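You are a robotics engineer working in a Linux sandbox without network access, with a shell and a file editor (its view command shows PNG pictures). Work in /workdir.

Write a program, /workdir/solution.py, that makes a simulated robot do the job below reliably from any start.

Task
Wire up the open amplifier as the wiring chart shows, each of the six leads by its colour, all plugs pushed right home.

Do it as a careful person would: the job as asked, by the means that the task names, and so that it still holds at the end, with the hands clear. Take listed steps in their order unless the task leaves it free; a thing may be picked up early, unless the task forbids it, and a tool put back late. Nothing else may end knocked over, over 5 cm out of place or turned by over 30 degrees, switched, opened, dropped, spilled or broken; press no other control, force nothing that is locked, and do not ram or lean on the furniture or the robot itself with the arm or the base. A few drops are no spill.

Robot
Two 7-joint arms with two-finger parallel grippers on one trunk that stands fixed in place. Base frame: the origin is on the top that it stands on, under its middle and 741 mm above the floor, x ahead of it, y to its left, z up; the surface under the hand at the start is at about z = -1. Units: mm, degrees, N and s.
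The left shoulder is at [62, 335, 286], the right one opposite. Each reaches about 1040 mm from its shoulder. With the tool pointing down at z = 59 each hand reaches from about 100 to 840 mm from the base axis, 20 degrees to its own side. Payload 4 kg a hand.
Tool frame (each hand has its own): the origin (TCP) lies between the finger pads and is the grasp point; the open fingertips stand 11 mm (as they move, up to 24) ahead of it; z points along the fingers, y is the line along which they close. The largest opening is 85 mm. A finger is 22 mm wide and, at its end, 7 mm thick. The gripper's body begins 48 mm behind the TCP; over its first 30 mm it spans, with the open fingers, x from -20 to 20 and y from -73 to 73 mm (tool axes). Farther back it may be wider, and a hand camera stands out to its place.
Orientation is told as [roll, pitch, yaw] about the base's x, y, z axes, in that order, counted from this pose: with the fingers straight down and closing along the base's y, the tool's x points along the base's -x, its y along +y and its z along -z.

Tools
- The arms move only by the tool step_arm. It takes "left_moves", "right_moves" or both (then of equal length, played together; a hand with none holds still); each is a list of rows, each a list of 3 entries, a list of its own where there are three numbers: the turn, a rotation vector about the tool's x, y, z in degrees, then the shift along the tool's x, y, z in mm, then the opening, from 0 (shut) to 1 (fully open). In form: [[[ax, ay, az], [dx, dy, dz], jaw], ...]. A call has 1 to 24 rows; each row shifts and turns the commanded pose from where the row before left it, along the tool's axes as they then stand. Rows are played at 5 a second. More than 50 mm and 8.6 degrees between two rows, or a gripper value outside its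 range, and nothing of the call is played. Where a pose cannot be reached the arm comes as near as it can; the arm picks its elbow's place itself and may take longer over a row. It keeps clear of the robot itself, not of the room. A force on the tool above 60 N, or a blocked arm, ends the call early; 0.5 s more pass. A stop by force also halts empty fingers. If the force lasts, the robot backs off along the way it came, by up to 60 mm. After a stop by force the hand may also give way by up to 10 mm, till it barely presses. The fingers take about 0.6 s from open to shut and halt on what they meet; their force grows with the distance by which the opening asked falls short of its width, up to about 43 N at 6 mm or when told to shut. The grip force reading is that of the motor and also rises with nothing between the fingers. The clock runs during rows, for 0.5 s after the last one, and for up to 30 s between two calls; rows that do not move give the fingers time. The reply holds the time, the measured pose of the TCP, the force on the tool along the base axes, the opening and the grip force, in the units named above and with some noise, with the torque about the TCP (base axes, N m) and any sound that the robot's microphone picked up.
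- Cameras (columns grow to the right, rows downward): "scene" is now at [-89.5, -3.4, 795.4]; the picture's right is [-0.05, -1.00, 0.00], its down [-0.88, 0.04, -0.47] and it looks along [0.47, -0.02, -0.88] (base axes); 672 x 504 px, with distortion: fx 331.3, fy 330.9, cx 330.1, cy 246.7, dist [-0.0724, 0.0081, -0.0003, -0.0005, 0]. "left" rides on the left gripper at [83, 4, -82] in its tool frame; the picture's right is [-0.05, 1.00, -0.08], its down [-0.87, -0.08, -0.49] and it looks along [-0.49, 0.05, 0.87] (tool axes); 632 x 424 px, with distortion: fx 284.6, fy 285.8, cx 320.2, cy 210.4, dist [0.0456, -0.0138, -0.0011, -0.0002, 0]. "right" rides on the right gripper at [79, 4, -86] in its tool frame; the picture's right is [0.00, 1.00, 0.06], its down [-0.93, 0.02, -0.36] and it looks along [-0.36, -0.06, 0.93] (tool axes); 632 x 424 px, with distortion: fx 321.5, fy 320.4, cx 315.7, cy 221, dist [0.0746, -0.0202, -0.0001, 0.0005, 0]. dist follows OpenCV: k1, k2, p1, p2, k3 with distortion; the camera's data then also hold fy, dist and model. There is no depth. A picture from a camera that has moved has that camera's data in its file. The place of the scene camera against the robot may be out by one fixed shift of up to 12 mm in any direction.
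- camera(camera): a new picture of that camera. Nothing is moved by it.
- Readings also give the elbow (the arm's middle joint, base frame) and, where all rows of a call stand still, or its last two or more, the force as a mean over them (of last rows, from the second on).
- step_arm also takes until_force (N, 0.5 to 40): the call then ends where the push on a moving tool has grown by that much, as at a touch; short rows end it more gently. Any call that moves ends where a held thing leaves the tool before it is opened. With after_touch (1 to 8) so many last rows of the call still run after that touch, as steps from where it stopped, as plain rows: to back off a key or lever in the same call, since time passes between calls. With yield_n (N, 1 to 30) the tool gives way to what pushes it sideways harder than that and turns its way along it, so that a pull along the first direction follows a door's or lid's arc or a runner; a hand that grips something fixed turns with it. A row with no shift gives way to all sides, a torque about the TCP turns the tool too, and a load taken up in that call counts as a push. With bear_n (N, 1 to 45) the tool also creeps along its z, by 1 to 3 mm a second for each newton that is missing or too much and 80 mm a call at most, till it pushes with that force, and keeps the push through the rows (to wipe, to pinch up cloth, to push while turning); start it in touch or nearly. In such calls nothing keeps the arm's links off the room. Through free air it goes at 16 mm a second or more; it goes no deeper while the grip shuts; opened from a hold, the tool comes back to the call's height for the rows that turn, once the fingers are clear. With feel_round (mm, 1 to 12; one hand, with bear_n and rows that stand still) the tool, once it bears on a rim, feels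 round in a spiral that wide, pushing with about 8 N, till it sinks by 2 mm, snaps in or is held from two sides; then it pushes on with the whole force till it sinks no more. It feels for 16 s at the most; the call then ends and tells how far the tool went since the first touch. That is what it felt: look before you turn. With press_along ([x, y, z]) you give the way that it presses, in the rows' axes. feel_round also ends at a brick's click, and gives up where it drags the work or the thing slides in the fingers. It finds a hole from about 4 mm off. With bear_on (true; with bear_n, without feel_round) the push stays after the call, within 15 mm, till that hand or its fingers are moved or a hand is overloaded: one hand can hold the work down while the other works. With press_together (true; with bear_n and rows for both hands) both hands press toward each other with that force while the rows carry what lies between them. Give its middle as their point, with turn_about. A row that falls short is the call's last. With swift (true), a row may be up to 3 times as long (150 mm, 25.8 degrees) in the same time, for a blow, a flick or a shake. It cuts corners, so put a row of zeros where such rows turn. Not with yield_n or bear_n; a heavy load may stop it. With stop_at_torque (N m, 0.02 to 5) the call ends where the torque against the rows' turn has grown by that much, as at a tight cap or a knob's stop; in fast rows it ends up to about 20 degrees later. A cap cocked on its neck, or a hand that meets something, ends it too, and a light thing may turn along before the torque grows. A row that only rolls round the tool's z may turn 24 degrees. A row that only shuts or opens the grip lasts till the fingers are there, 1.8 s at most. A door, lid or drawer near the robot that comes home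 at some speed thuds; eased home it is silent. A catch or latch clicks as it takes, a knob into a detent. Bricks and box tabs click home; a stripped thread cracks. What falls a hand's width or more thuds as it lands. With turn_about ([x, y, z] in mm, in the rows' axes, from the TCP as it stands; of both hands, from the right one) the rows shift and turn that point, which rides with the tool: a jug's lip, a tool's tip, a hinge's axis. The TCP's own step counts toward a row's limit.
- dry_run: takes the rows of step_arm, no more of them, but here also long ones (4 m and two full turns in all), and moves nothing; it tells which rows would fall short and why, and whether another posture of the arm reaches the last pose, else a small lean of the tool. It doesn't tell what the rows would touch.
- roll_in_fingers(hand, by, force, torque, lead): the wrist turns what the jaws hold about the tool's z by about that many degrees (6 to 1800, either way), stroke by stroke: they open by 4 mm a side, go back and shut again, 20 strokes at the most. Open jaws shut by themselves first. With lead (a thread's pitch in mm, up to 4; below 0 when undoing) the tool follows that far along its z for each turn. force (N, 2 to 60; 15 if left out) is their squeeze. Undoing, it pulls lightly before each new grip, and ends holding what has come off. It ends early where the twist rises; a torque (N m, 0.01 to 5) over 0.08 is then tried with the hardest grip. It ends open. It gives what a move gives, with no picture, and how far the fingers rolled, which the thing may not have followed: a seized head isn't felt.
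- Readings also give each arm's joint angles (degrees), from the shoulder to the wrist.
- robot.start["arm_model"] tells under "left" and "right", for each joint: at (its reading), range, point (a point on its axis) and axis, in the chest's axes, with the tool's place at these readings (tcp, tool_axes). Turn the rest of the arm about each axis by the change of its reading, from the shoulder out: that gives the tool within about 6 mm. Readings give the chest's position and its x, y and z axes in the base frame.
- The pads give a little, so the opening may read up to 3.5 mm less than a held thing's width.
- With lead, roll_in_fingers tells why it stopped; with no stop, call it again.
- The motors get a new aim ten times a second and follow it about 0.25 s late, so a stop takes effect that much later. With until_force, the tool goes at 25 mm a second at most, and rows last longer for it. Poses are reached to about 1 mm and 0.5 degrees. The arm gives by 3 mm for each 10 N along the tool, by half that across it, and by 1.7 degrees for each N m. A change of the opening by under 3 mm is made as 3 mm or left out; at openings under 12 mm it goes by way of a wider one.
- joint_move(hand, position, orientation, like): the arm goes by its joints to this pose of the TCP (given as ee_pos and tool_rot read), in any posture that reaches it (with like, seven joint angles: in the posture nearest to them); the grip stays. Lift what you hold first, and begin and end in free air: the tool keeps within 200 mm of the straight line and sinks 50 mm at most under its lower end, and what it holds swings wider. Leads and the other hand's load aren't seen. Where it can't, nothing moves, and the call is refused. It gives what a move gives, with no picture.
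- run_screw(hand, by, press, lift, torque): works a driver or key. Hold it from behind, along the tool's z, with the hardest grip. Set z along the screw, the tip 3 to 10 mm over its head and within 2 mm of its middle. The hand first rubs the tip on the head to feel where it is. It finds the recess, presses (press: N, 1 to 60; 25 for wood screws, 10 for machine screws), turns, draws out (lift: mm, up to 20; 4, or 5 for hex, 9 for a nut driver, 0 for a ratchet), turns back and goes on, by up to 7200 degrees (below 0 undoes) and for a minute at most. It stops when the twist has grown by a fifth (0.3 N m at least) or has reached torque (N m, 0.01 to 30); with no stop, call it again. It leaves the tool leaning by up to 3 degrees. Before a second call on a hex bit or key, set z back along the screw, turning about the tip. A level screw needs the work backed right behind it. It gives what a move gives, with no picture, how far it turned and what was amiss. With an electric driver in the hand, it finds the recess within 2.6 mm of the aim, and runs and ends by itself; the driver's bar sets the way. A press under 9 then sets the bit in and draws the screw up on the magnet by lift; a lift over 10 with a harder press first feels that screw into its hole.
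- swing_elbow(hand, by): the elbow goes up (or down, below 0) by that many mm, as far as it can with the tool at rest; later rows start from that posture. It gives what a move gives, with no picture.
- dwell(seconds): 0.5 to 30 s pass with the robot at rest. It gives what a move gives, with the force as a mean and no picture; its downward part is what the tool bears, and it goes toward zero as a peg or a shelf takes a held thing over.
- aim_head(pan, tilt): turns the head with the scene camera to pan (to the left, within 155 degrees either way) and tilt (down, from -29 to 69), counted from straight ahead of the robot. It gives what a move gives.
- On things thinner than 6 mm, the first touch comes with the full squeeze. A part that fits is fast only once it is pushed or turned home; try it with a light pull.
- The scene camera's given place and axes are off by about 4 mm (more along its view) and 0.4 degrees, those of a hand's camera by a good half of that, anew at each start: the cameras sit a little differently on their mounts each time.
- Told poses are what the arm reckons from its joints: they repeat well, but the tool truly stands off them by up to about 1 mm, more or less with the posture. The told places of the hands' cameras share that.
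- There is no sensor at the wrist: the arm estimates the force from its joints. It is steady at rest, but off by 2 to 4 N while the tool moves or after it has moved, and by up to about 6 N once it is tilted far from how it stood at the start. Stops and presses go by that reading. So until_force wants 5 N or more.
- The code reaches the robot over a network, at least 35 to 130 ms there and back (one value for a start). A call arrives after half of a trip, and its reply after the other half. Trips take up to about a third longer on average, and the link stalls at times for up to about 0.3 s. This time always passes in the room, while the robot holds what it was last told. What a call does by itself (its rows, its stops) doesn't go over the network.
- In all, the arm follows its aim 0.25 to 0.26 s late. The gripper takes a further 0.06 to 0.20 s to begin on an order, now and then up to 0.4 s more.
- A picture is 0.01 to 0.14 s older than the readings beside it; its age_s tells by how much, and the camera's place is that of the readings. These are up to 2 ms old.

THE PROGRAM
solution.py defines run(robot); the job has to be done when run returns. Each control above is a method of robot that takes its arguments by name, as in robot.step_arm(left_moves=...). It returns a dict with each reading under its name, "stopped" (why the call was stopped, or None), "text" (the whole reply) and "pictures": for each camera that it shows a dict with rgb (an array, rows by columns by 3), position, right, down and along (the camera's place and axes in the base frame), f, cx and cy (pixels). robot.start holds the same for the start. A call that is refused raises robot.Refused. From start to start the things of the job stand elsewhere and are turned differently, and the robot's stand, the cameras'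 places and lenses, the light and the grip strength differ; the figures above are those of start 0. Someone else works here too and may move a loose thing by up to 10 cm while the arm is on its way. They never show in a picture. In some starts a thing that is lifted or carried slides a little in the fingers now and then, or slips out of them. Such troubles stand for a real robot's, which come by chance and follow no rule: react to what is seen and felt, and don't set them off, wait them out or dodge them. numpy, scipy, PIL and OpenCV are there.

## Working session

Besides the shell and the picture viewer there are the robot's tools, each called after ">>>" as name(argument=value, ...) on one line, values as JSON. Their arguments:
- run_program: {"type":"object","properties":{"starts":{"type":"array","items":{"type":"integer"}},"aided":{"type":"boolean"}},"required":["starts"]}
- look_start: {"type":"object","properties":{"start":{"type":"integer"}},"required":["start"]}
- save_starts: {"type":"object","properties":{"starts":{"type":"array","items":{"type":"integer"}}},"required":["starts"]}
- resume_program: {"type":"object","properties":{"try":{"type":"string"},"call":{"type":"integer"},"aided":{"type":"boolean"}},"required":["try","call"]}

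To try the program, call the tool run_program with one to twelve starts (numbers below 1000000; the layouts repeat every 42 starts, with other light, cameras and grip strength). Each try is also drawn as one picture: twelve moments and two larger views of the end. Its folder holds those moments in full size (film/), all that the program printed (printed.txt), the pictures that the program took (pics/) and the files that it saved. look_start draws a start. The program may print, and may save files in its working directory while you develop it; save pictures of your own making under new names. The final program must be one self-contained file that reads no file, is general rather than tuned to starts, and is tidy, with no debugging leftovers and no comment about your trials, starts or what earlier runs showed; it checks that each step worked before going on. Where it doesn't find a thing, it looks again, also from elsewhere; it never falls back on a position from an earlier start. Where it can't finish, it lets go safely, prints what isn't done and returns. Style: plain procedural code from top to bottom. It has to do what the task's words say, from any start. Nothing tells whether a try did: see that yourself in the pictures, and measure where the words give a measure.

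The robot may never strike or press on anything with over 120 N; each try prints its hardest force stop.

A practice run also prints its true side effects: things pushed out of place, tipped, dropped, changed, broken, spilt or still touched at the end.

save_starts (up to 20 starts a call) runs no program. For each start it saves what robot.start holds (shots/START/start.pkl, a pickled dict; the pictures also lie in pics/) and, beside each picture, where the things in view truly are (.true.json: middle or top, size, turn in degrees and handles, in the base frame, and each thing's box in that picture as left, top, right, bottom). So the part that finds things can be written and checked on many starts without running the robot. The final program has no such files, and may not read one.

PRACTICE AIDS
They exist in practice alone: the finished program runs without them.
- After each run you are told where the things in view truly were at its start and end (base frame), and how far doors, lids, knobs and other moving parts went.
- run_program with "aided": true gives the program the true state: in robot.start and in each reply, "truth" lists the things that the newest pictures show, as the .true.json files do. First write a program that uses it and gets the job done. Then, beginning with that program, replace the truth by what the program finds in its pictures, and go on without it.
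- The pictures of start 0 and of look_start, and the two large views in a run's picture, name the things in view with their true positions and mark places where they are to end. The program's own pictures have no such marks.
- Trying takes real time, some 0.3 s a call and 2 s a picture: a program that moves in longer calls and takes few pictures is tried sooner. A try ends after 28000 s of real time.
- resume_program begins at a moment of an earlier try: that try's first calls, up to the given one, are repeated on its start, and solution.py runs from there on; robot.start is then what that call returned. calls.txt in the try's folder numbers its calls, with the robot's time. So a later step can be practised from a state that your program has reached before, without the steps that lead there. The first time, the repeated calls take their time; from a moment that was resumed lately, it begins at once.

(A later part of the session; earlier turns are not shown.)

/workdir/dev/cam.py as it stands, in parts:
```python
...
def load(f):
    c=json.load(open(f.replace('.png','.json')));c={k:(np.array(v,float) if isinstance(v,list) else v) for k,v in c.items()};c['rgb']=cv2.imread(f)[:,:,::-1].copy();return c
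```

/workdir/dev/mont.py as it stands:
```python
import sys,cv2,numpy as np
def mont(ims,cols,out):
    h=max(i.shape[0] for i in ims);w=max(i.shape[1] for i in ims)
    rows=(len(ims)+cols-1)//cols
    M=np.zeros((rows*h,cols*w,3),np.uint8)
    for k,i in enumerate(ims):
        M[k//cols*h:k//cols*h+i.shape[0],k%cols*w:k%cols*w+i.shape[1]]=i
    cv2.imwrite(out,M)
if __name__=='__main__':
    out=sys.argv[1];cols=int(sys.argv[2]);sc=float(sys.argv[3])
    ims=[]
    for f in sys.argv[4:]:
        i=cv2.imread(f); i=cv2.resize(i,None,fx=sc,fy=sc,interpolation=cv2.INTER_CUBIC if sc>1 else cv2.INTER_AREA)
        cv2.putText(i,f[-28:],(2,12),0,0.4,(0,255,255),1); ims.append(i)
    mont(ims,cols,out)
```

View /workdir/dev/m.png

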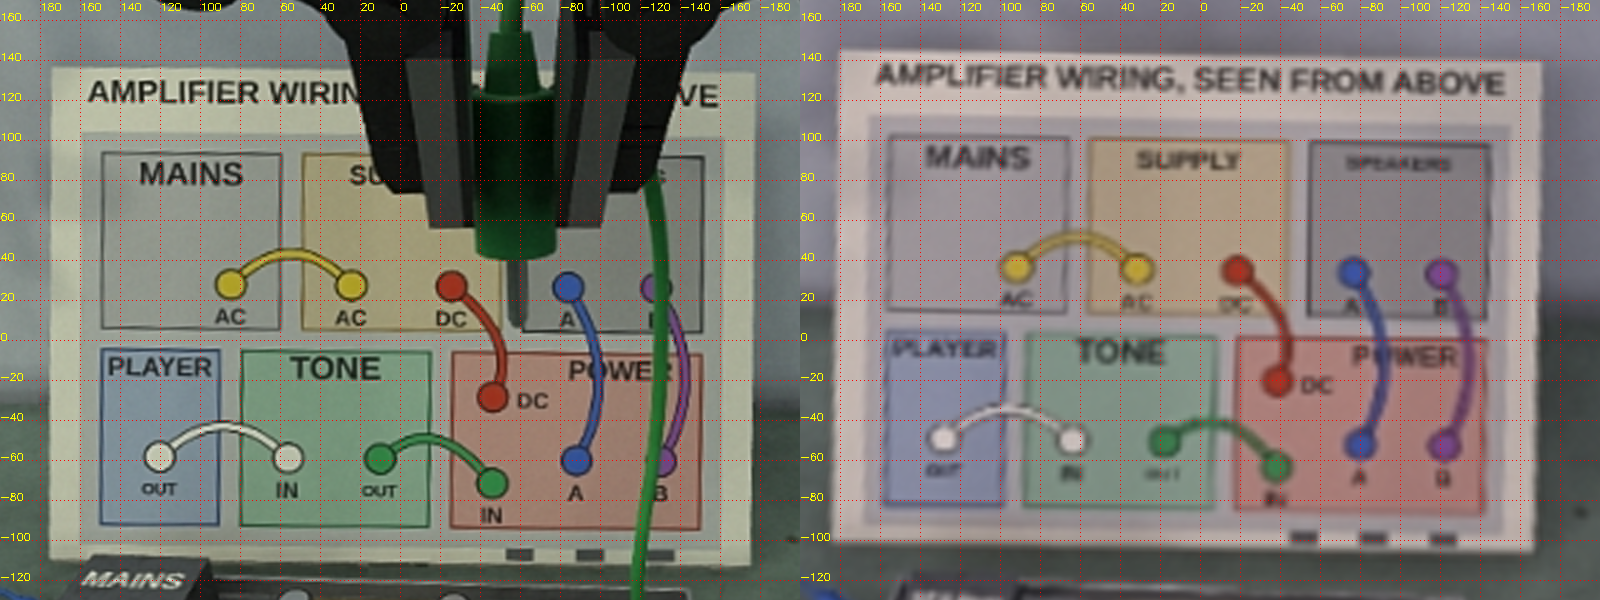

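```bash
cd /workdir && python dev/mont.py dev/m.png 3 1 runs/003_start0/pics/0{02,04,07,09,11,14,16,18,21}_right.png; ls runs/005_start0/pics runs/006_start0/pics | grep png | tr '\n' ' '; python dev/mont.py dev/m1.png 3 1 runs/005_start0/pics/0{05,10,13,24}_right.png runs/006_start0/pics/*[1-9]_right.png; cat runs/005_start0/printed.txt | cut -c1-220 | head -60
```

```text
000_left.png 000_right.png 000_scene.png 005_right.png 006_scene.png 010_right.png 013_right.png 016_left.png 018_left.png 020_left.png 023_scene.png 024_right.png 026_left.png 028_left.png 032_left.png 033_right.png 036_left.png 037_right.png 040_left.png 041_right.png 037_right.png 046_right.png 049_right.png 055_right.png 057_right.png 058_scene.png REFUSED it found no way there; nothing moved [  -6.   81.    8.  114.  -61.  103. -166.]
jm right [ 347.7 -191.3  123.7] err [ 0.1 -0.2 -0.2] t 3.7 real 1.8 [-24.  40. -16. 119. -39.  57. 152.] [-24.8, 40.0, -16.5, 119.5, -38.5, 56.6, 151.2] []
go right [ 347.7 -191.3   38.7] err [-0.9  0.3  0.3] [0.24 0.22 0.05] t 5.2 gap 25.5 F [0.3, -0.1, 1.7] q [-25.3, 53.6, -17.2, 119.0, -39.6, 46.0, 158.8]
STOP stopped in row 11 (right hand): the force on the tool changed by as much as was asked; the commanded pose now lies on the row's line, as far along as the tool got
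go right [ 347.7 -191.3   17.7] err [1.  0.3 4.5] [0.  0.  0.1] t 8.3 gap 25.5 F [-1.0, -0.7, 2.2] q [-27.5, 56.8, -20.2, 118.4, -37.0, 42.5, 157.3]
touch t 8.3 [348.7, -191.0, 22.2] [0.0, 50.0, -69.9] F [-1.0, -0.7, 2.2] gap 25.5 0.1 ["stopped in row 11 (right hand): the force on the tool changed by as much as was asked; the commanded pose now lies on the row's line
go right [ 348.7 -191.    23.2] err [-0.3 -0.2  0.2] [ 0.02 -0.06  0.12] t 9.2 gap 25.5 F [-1.5, -0.5, 1.7] q [-27.5, 56.6, -20.3, 118.4, -37.0, 42.5, 157.2]
 t 9.2 [348.4, -191.2, 23.4] [0.1, 50.0, -69.8] F [-1.5, -0.5, 1.7] gap 25.5 0.1 []
shut t 10.4 [348.3, -191.2, 23.4] [0.1, 50.0, -69.8] F [-1.5, -0.4, 1.9] gap 13.1 43.0 []
    {'name': 'green plug', 'centre': [271.0, -236.0, 5.0], 'size': [13.0, 13.0, 47.0], 'yaw': -32.0, 'tilt': 90, 'foot_top_z': [-2.0, 13.0]}
    {'name': 'green plug', 'centre': [341.0, -172.0, 5.0], 'size': [13.0, 13.0, 47.0], 'yaw': -160.0, 'tilt': 90, 'foot_top_z': [-2.0, 13.0]}
go right [ 347.7 -191.3  143.7] err [-0.5  1.2  0.1] [-0.07 -0.09  0.12] t 11.7 gap 13.1 F [-0.6, -0.7, -0.1] q [-28.1, 38.0, -21.4, 118.9, -35.8, 57.7, 146.4]
lift t 11.7 [347.2, -190.1, 143.8] [0.1, 49.9, -69.8] F [-0.6, -0.7, -0.1] gap 13.1 42.9 []
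    {'name': 'green plug', 'centre': [270.0, -232.0, 5.0], 'size': [13.0, 13.0, 47.0], 'yaw': 11.0, 'tilt': 90, 'foot_top_z': [-4.0, 15.0]}
    {'name': 'green plug', 'centre': [340.0, -171.0, 125.0], 'size': [13.0, 13.0, 47.0], 'yaw': -160.0, 'tilt': 90, 'foot_top_z': [118.0, 133.0]}
jm right [219.8 -32.5 333.5] err [-0.1  0.5 -0.4] t 18.4 real 10.6 [ 97.   2.  -0. 113.  41.  75.  68.] [94.7, 2.5, -2.7, 113.2, 41.4, 75.2, 67.5] []
    {'name': 'green plug', 'centre': [256.0, -60.0, 133.0], 'size': [13.0, 13.0, 47.0], 'yaw': 58.0, 'tilt': 21, 'foot_top_z': [108.0, 158.0]}
    {'name': 'green plug', 'centre': [238.0, -33.0, 312.0], 'size': [13.0, 13.0, 47.0], 'yaw': -6.0, 'tilt': 2, 'foot_top_z': [288.0, 336.0]}
    {'name': 'green plug', 'centre': [255.0, -58.0, 132.0], 'size': [13.0, 13.0, 47.0], 'yaw': 58.0, 'tilt': 21, 'foot_top_z': [107.0, 157.0]}
    {'name': 'green plug', 'centre': [238.0, -33.0, 312.0], 'size': [13.0, 13.0, 47.0], 'yaw': -6.0, 'tilt': 2, 'foot_top_z': [288.0, 336.0]}
    {'name': 'green plug', 'centre': [255.0, -58.0, 132.0], 'size': [13.0, 13.0, 47.0], 'yaw': 58.0, 'tilt': 21, 'foot_top_z': [107.0, 157.0]}
    {'name': 'green plug', 'centre': [238.0, -33.0, 312.0], 'size': [13.0, 13.0, 47.0], 'yaw': -6.0, 'tilt': 1, 'foot_top_z': [288.0, 336.0]}
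go right [169.8  37.5 293.5] err [-0.6 -0.5  0.1] [ 0.  -0.1  0.2] t 26.0 gap 13.1 F [-1.3, -0.4, -2.0] q [98.8, 15.1, -6.1, 106.0, 41.7, 75.6, 58.5]
 t 26.0 [169.2, 37.0, 293.6] [0.0, -40.1, 0.2] F [-1.3, -0.4, -2.0] gap 13.1 42.4 []
    {'name': 'green plug', 'centre': [224.0, -16.0, 96.0], 'size': [13.0, 13.0, 47.0], 'yaw': 61.0, 'tilt': 12, 'foot_top_z': [72.0, 121.0]}
    {'name': 'green plug', 'centre': [188.0, 36.0, 272.0], 'size': [13.0, 13.0, 47.0], 'yaw': -6.0, 'tilt': 1, 'foot_top_z': [248.0, 296.0]}
go right [209.8  17.5 173.5] err [ 0.4 -1.1 -0.2] [ 0.  -0.1  0.2] t 28.7 gap 13.1 F [-2.2, 0.8, -2.5] q [96.6, 24.2, -1.7, 121.5, 52.3, 54.9, 43.0]
 t 28.7 [210.2, 16.4, 173.3] [0.0, -40.1, 0.2] F [-2.2, 0.8, -2.5] gap 13.1 42.6 []
    {'name': 'green plug', 'centre': [221.0, -3.0, 14.0], 'size': [13.0, 13.0, 47.0], 'yaw': 51.0, 'tilt': 52, 'foot_top_z': [-6.0, 34.0]}
    {'name': 'green plug', 'centre': [229.0, 16.0, 152.0], 'size': [13.0, 13.0, 47.0], 'yaw': -6.0, 'tilt': 1, 'foot_top_z': [128.0, 176.0]}
go right [259.8  -2.5  98.5] err [ 0.3 -0.5  0.4] [ 0.   0.  -0.2] t 30.9 gap 13.1 F [-1.9, 0.8, -1.7] q [92.8, 33.7, 4.2, 128.9, 69.1, 40.9, 27.3]
 t 30.9 [260.1, -3.0, 98.9] [0.0, -40.0, -0.2] F [-1.9, 0.8, -1.7] gap 13.1 42.7 []
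go right [259.8  -2.5  90.5] err [-0.4  0.5  0.1] [-0.  -0.1 -0.2] t 32.1 gap 13.1 F [-1.9, 1.5, -1.5] q [93.2, 35.1, 4.5, 128.9, 70.4, 40.3, 25.3]
 t 32.1 [259.4, -2.0, 90.6] [0.0, -40.1, -0.2] F [-1.9, 1.5, -1.5] gap 13.1 43.3 []
    {'name': 'green plug', 'centre': [232.0, 10.0, 6.0], 'size': [13.0, 13.0, 47.0], 'yaw': -21.0, 'tilt': 85, 'foot_top_z': [-5.0, 17.0]}
    {'name': 'green plug', 'centre': [278.0, -3.0, 70.0], 'size': [13.0, 13.0, 47.0], 'yaw': -7.0, 'tilt': 1, 'foot_top_z': [46.0, 93.0]}
45.00577235221863
STOP stopped in row 16 (right hand): the force on the tool changed by as much as was asked; the commanded pose now lies on the row's line, as far along as the tool got
go right [259.8  -2.5  70.5] err [-0.   0.4  9.4] [-0.   0.2  0.2] t 36.1 gap 13.1 F [-0.5, -0.4, -2.0] q [93.9, 36.8, 5.9, 129.5, 72.8, 38.3, 22.7]
touch t 36.1 [259.8, -2.1, 79.9] [0.0, -39.8, 0.2] F [-0.5, -0.4, -2.0] gap 13.1 42.8 ["stopped in row 16 (right hand): the force on the tool changed by as much as was asked; the commanded pose now lies on the row's line
    {'name': 'green plug', 'centre': [232.0, 9.0, 6.0], 'size': [13.0, 13.0, 47.0], 'yaw': -20.0, 'tilt': 89, 'foot_top_z': [-4.0, 15.0]}
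    {'name': 'green plug', 'centre': [279.0, -3.0, 58.0], 'size': [13.0, 13.0, 47.0], 'yaw': -7.0, 'tilt': 1, 'foot_top_z': [35.0, 82.0]}
feel t 46.6 [259.0, -2.8, 68.4] [0.0, -49.1, 0.8] F [-0.2, 0.1, -0.2] gap 13.1 43.2 ['the right tool went since the first touch: [-0.8, -0.7, -11.1]', 'heard: snap', 'stopped in row 3 (right hand): it sank and bears agai
    {'name': 'green plug', 'centre': [232.0, 9.0, 5.0], 'size': [13.0, 13.0, 47.0], 'yaw': -20.0, 'tilt': 90, 'foot_top_z': [-4.0, 15.0]}
    {'name': 'green plug', 'centre': [279.0, -3.0, 53.0], 'size': [13.0, 13.0, 47.0], 'yaw': -7.0, 'tilt': 0, 'foot_top_z': [30.0, 77.0]}
71.05436420440674
```

View /workdir/dev/m.png

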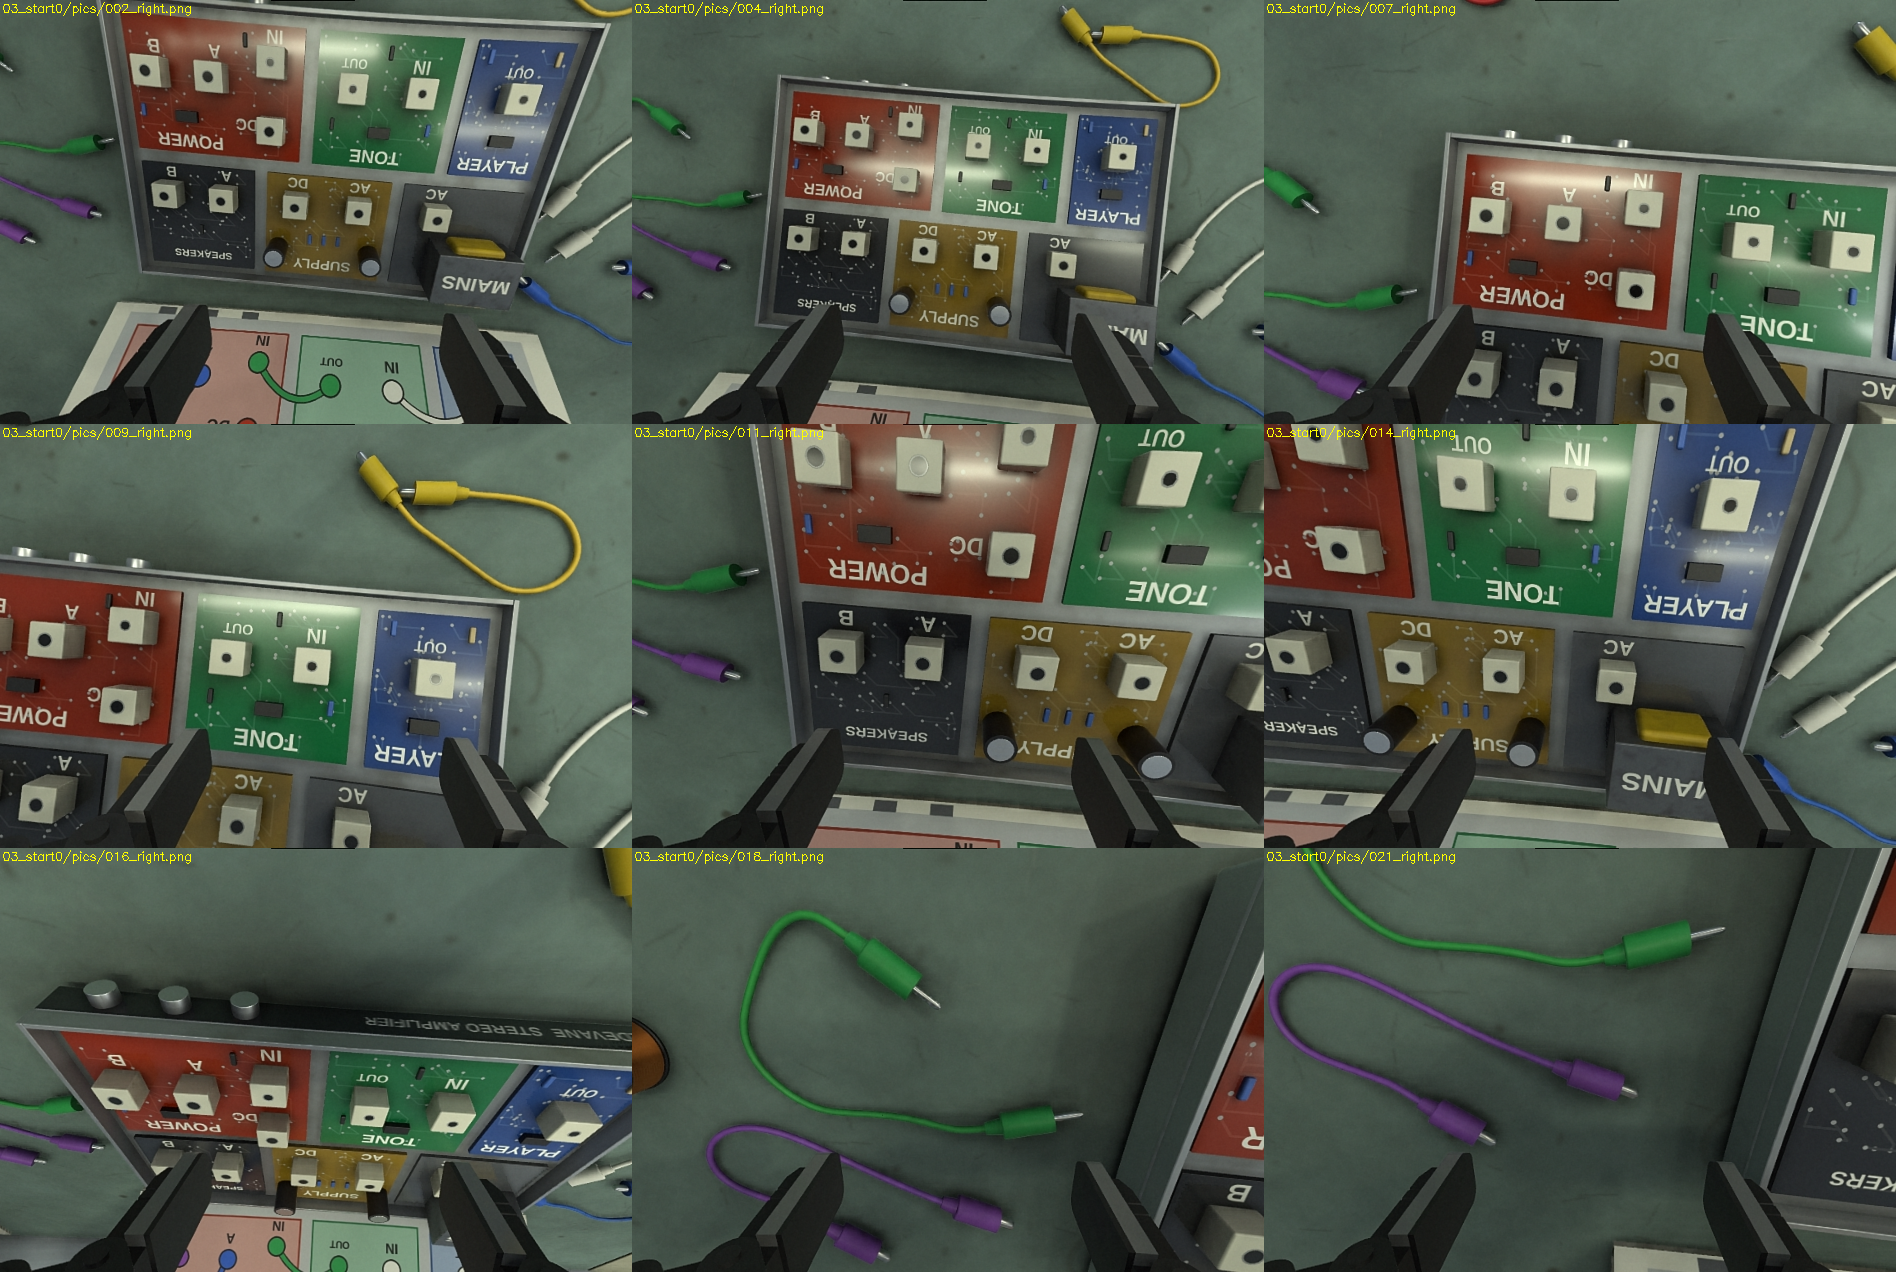

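View /workdir/dev/m1.png

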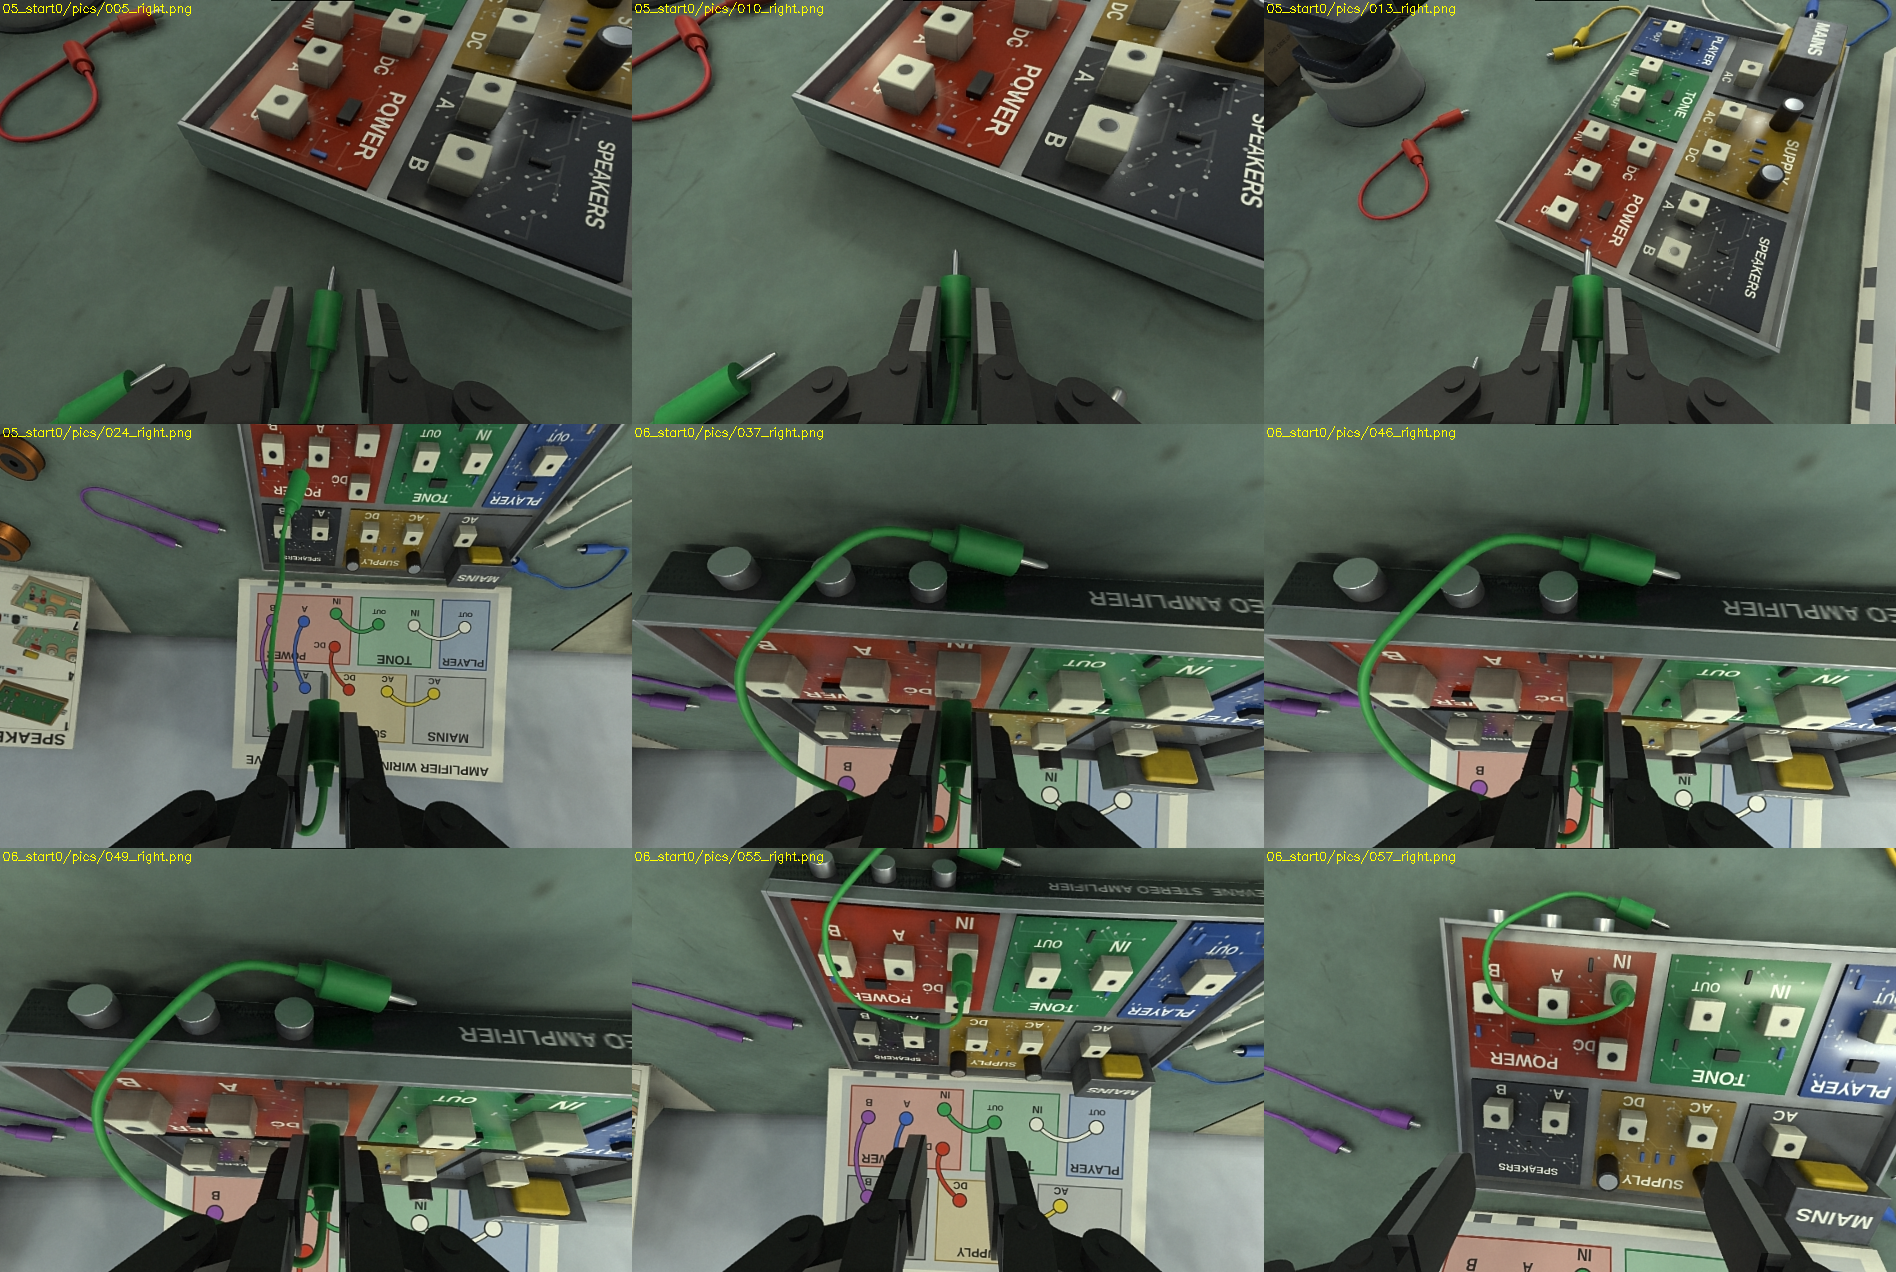

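```bash
cd /workdir && cut -c1-330 runs/007_start0/printed.txt | head -50; python - <<'E'
import pickle,numpy as np
for s in range(20):
    st=pickle.load(open(f'shots/{s}/start.pkl','rb'))
    if s==0: print(st.keys()); print(st['arm_model']['left']['range']); print({k:v for k,v in st['pictures']['left'].items() if k!='rgb'})
    print(s,st['left_ee_pos'],np.round(st['left_joint angles']),st['right_ee_pos'],np.round(st['right_joint angles']))
E
cat shots/0/pics/*scene.true.json | head -c 1500; tail -5 runs/009_start7/calls.txt | cut -c1-300
```

```text
push 38.7 [259.9, -2.7, 74.1] [0.2, -40.3, -0.3] [-0.6, 0.2, -0.1] 13.1 ['heard: snap', 'stopped in row 4 (right hand): the force on the to']
{'stopped': "stopped in row 4 (right hand): the force on the tool changed by as much as was asked; the commanded pose now lies on the row's line, as far along as the tool got", 'time': 38.7, 'head pan, tilt': [-2.7, 61.9], 'heard': 'snap', 'stopped in row 4 (right hand)': "the force on the tool changed by as much as was asked; t
    green plug [233.0, 10.0, 5.0] -21.0 90 
    green plug [279.0, -3.0, 53.0] -6.0 0 
pull 39.7 [260.2, -2.6, 74.6] [-0.3, -39.6, 0.3] [1.3, 0.7, -10.7] 13.1 []
pull 40.5 [260.3, -2.3, 80.0] [-0.2, -39.7, 0.2] [0.4, -1.4, -6.4] 13.1 []
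pull 41.3 [259.3, -2.1, 86.1] [0.0, -39.8, 0.2] [0.1, -0.6, -4.0] 13.1 ['heard: pop']
pull 42.1 [259.1, -1.8, 90.8] [0.1, -39.7, 0.2] [-1.9, 1.3, -2.4] 13.1 []
pull 42.9 [259.2, -2.5, 94.0] [0.0, -39.8, 0.1] [-1.9, 1.1, -1.7] 13.1 []
pull 43.7 [259.1, -1.9, 98.4] [0.1, -39.7, 0.2] [-1.5, 1.3, -3.2] 13.1 []
pull 44.6 [259.1, -2.1, 102.4] [0.1, -39.7, 0.1] [-2.2, -0.3, -2.6] 13.1 []
    green plug [232.0, 10.0, 5.0] -21.0 90 
    green plug [278.0, -3.0, 81.0] -6.0 1 
{'stopped': None, 'text': 'every row is in reach', 'every row is in reach': '', 'pictures': {}}
0.24541020393371582 {'stopped': None, 'text': "right hand would fall short: row 2 (row 2: the arm would meet the robot's body; short by 119.0 mm and 0.0 degrees; no clear posture reaches the last pose from here; it does with the tool turned by [-23.0, 0.0, -19.0] degrees about the base axes)", 'right hand would fall short': "row
0.14227962493896484 {'stopped': None, 'text': 'every row is in reach', 'every row is in reach': '', 'pictures': {}}
above (1.5, 0) 46.0 [260.8, -2.5, 90.7] [0.0, -39.8, 0.3] [-1.7, 0.6, -1.3] 13.1 []
   down 47.4 [260.4, -2.3, 79.8] [0.1, -39.9, 0.1] [-2.5, -0.3, 2.5] 13.1 []
above (2.5, 0) 49.1 [262.0, -1.5, 91.5] [0.0, -39.8, 0.2] [-1.9, 0.0, -2.7] 13.1 []
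   down 50.5 [261.2, -2.1, 79.9] [-0.2, -39.9, 0.2] [-3.1, -1.0, 3.6] 13.1 []
above (3.5, 0) 52.1 [262.8, -1.4, 91.0] [0.0, -39.8, 0.2] [-1.5, 1.6, -2.4] 13.1 []
   down 53.4 [262.8, -1.4, 88.0] [0.1, -39.7, 0.1] [-1.1, 0.7, -1.7] 13.1 ['stopped in row 3 (right hand): the force on the to']
above (-2.5, 0) 55.1 [257.6, -2.3, 90.6] [0.0, -39.8, 0.2] [-1.3, 0.1, -2.4] 13.1 []
   down 56.3 [257.5, -2.8, 88.4] [0.0, -39.8, 0.2] [-2.0, 0.9, -0.9] 13.1 ['stopped in row 3 (right hand): the force on the to']
above (-4, 0) 58.0 [254.3, -2.1, 90.5] [0.0, -39.8, 0.2] [-1.7, 0.8, -1.0] 13.1 []
   down 59.3 [254.8, -1.8, 88.2] [0.0, -39.7, 0.2] [-1.3, 0.6, -0.9] 13.1 ['stopped in row 3 (right hand): the force on the to']
above (0, 2) 60.9 [258.6, -1.1, 90.6] [0.0, -39.8, 0.2] [-1.2, 0.2, -1.0] 13.1 []
   down 62.2 [258.4, -0.0, 88.1] [0.2, -39.9, 0.0] [-1.9, -0.2, -1.1] 13.1 ['stopped in row 3 (right hand): the force on the to']
above (0, 3) 63.8 [259.6, 1.2, 90.2] [0.2, -39.9, 0.0] [-1.4, 1.1, -1.2] 13.1 []
   down 65.1 [259.4, 0.6, 88.1] [0.1, -39.9, 0.0] [-1.8, 1.1, -0.5] 13.1 ['stopped in row 3 (right hand): the force on the to']
    green plug [233.0, 10.0, 6.0] -22.0 88 
    green plug [277.0, 0.0, 81.0] -6.0 5 
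49.50056004524231
dict_keys(['stopped', 'text', 'time', 'left_ee_pos', 'left_tool_rot', 'left_contact_force', 'left_ft_torque', 'left_finger_gap', 'left_grasp_force', 'left_joint angles', 'left_elbow', 'right_ee_pos', 'right_tool_rot', 'right_contact_force', 'right_ft_torque', 'right_finger_gap', 'right_grasp_force', 'right_joint angles', 'right_elbow', 'chest position', 'chest axes', 'head pan, tilt', 'pictures', 'arm_model'])
[[-175.0, 175.0], [-126.0, 126.0], [-175.0, 175.0], [2.0, 145.0], [-175.0, 175.0], [-117.0, 117.0], [-175.0, 175.0]]
{'position': array([466.2, 462.7, 338.5]), 'right': array([0.0448, 0.9959, 0.0787]), 'down': array([ 0.8698, -0.0776,  0.4874]), 'along': array([ 0.4915,  0.0466, -0.8696]), 'f': 284.6, 'cx': 320.2, 'cy': 210.4, 'fy': 285.8, 'dist': array([ 0.0456, -0.0138, -0.0011, -0.0002,  0.    ]), 'model': 'radial', 'age_s': 0.042}
0 [549.7, 459.0, 256.7] [  19.   39.   64.   79.  -35.   83. -137.] [374.4, -33.8, 275.7] [ 38.  19.  -7.  90.   2.  72. 135.]
1 [506.0, 319.0, 320.8] [-40.  39. -80.  79.  39.  92. 144.] [448.3, -100.8, 302.1] [ 10.  23. -30.  82.  12.  78. 139.]
2 [494.3, 370.9, 315.8] [  40.   30.   74.   85.  -29.   86. -146.] [448.7, -99.8, 316.2] [ 14.  22. -25.  80.   9.  80. 141.]
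3 [523.7, 344.7, 243.1] [-40.  42. -71.  86.  40.  80. 147.] [439.4, -136.1, 327.9] [ -0.  20. -39.  83.  13.  82. 141.]
4 [356.9, 289.6, 343.7] [100. -18.  72. 103.  18.  84. 149.] [535.1, -92.4, 264.1] [ 11.  35. -28.  70.  16.  79. 142.]
5 [520.9, 483.5, 294.0] [   4.   27.   36.   78.  -16.   80. -148.] [536.2, -89.8, 288.3] [ 12.  35. -27.  66.  15.  83. 142.]
6 [473.4, 447.7, 263.9] [  23.   25.   57.   93.  -22.   74. -142.] [376.1, -12.7, 284.8] [ 44.  20.  -2.  86.   1.  74. 134.]
7 [426.2, 337.8, 313.2] [119. -39.  80.  98.  38.  90. 138.] [375.5, -14.2, 318.3] [ 43.  19.  -2.  81.   1.  80. 134.]
8 [166.8, 662.1, 357.5] [ -55.    5.   20.   92.   -2.   83. -106.] [369.1, 72.2, 268.4] [ 53.  29.   1.  75.  -1.  76. 128.]
9 [421.9, 463.9, 321.2] [  26.   15.   61.   93.  -14.   79. -144.] [458.8, -33.3, 248.3] [ 28.  29. -13.  80.   7.  72. 138.]
10 [395.4, 486.6, 299.4] [  12.   11.   45.   99.   -8.   74. -145.] [376.1, 8.1, 351.7] [ 48.  21.   2.  73.  -1.  87. 134.]
11 [556.8, 472.4, 256.6] [   6.   34.   39.   76.  -21.   78. -147.] [452.5, -83.3, 276.8] [ 14.  25. -28.  83.  12.  75. 137.]
12 [429.7, 594.2, 305.2] [ -20.   21.   22.   82.   -8.   78. -137.] [373.2, 46.7, 312.6] [ 50.  25.   0.  73.  -0.  82. 130.]
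13 [380.5, 257.8, 325.6] [-53.  22. -89.  98.  22.  82. 141.] [442.6, -124.0, 285.5] [  4.  22. -35.  87.  13.  75. 140.]
14 [546.4, 335.2, 275.8] [  38.   38.   71.   81.  -36.   86. -148.] [535.5, -90.9, 260.9] [ 11.  36. -28.  70.  16.  79. 141.]
15 [439.2, 425.5, 294.4] [  31.   18.   61.   96.  -16.   76. -147.] [374.2, -39.0, 302.7] [ 38.  17.  -6.  87.   2.  76. 135.]
16 [473.6, 265.9, 332.8] [-35.  29. -71.  83.  28.  87. 145.] [372.0, -55.5, 342.7] [ 34.  15. -10.  83.   3.  83. 136.]
17 [460.4, 288.5, 339.3] [-41.  28. -74.  85.  27.  87. 148.] [422.9, -178.6, 269.3] [-13.  20. -48.  96.  16.  71. 141.]
18 [420.1, 344.3, 313.2] [120. -45.  73.  99.  43.  96. 132.] [374.8, -31.3, 277.6] [ 40.  19.  -5.  89.   2.  72. 135.]
19 [469.4, 395.9, 316.8] [  33.   20.   60.   89.  -18.   81. -152.] [375.0, -23.6, 288.3] [ 42.  19.  -3.  87.   1.  74. 135.]
{"time_s": 0.0, "things": [{"name": "yellow lead", "centre": [219.0, 217.0, 2.0], "corners": [[196.0, 151.0, 5.0], [196.0, 151.0, 5.0], [251.0, 237.0, 0.0], [220.0, 261.0, 1.0]], "top_z": 5.0, "box": [216, 276, 259, 298]}, {"name": "yellow plug", "centre": [190.0, 173.0, 5.0], "size": [13.0, 13.0, 43.0], "yaw": 163.0, "tilt": 90, "foot_top_z": [-1.0, 12.0], "box": [242, 294, 259, 300]}, {"name": "yellow plug", "centre": [180.0, 138.0, 5.0], "size": [13.0, 13.0, 43.0], "yaw": -49.0, "tilt": 90, "foot_top_z": [-2.0, 12.0], "box": [258, 293, 270, 307]}, {"name": "red lead", "centre": [103.0, -96.0, 1.0], "corners": [[90.0, -38.0, 3.0], [100.0, -140.0, 1.0], [138.0, -117.0, 0.0], [98.0, -24.0, 5.0]], "top_z": 5.0, "box": [332, 311, 381, 338]}, {"name": "red plug", "centre": [110.0, -8.0, 5.0], "size": [13.0, 13.0, 43.0], "yaw": 142.0, "tilt": 90, "foot_top_z": [-2.0, 12.0], "box": [317, 321, 333, 331]}, {"name": "red plug",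 "centre": [99.0, -64.0, 5.0], "size": [13.0, 13.0, 43.0], "yaw": -132.0, "tilt": 91, "foot_top_z": [-2.0, 13.0], "box": [343, 321, 353, 337]}, {"name": "white lead", "centre": [355.0, 295.0, 2.0], "corners": [[316.0, 313.0, 0.0], [372.0, 242.0, 5.0], [413.0, 267.0, 5.0], [341.0, 335.0, 0.0]], "top_z": 5.0, "box": [195, 223, 229, 256]}, {"name": "white plug", "centre": [391.0, 230.0, 5.0], "size": [13.0, 13.0, 47.0], "yaw": 87.0, "tilt": 90, "foot_top_z": [-1.0, 12.0], "box": [228, 223, 239, 236]}, {"name": "white plug", "centre": [429.0, 251.0, 5.0], "size": [10 17.5 s step_arm
11 17.6 s camera
12 19.3 s step_arm
13 19.4 s camera
14 19.5 s camera
```

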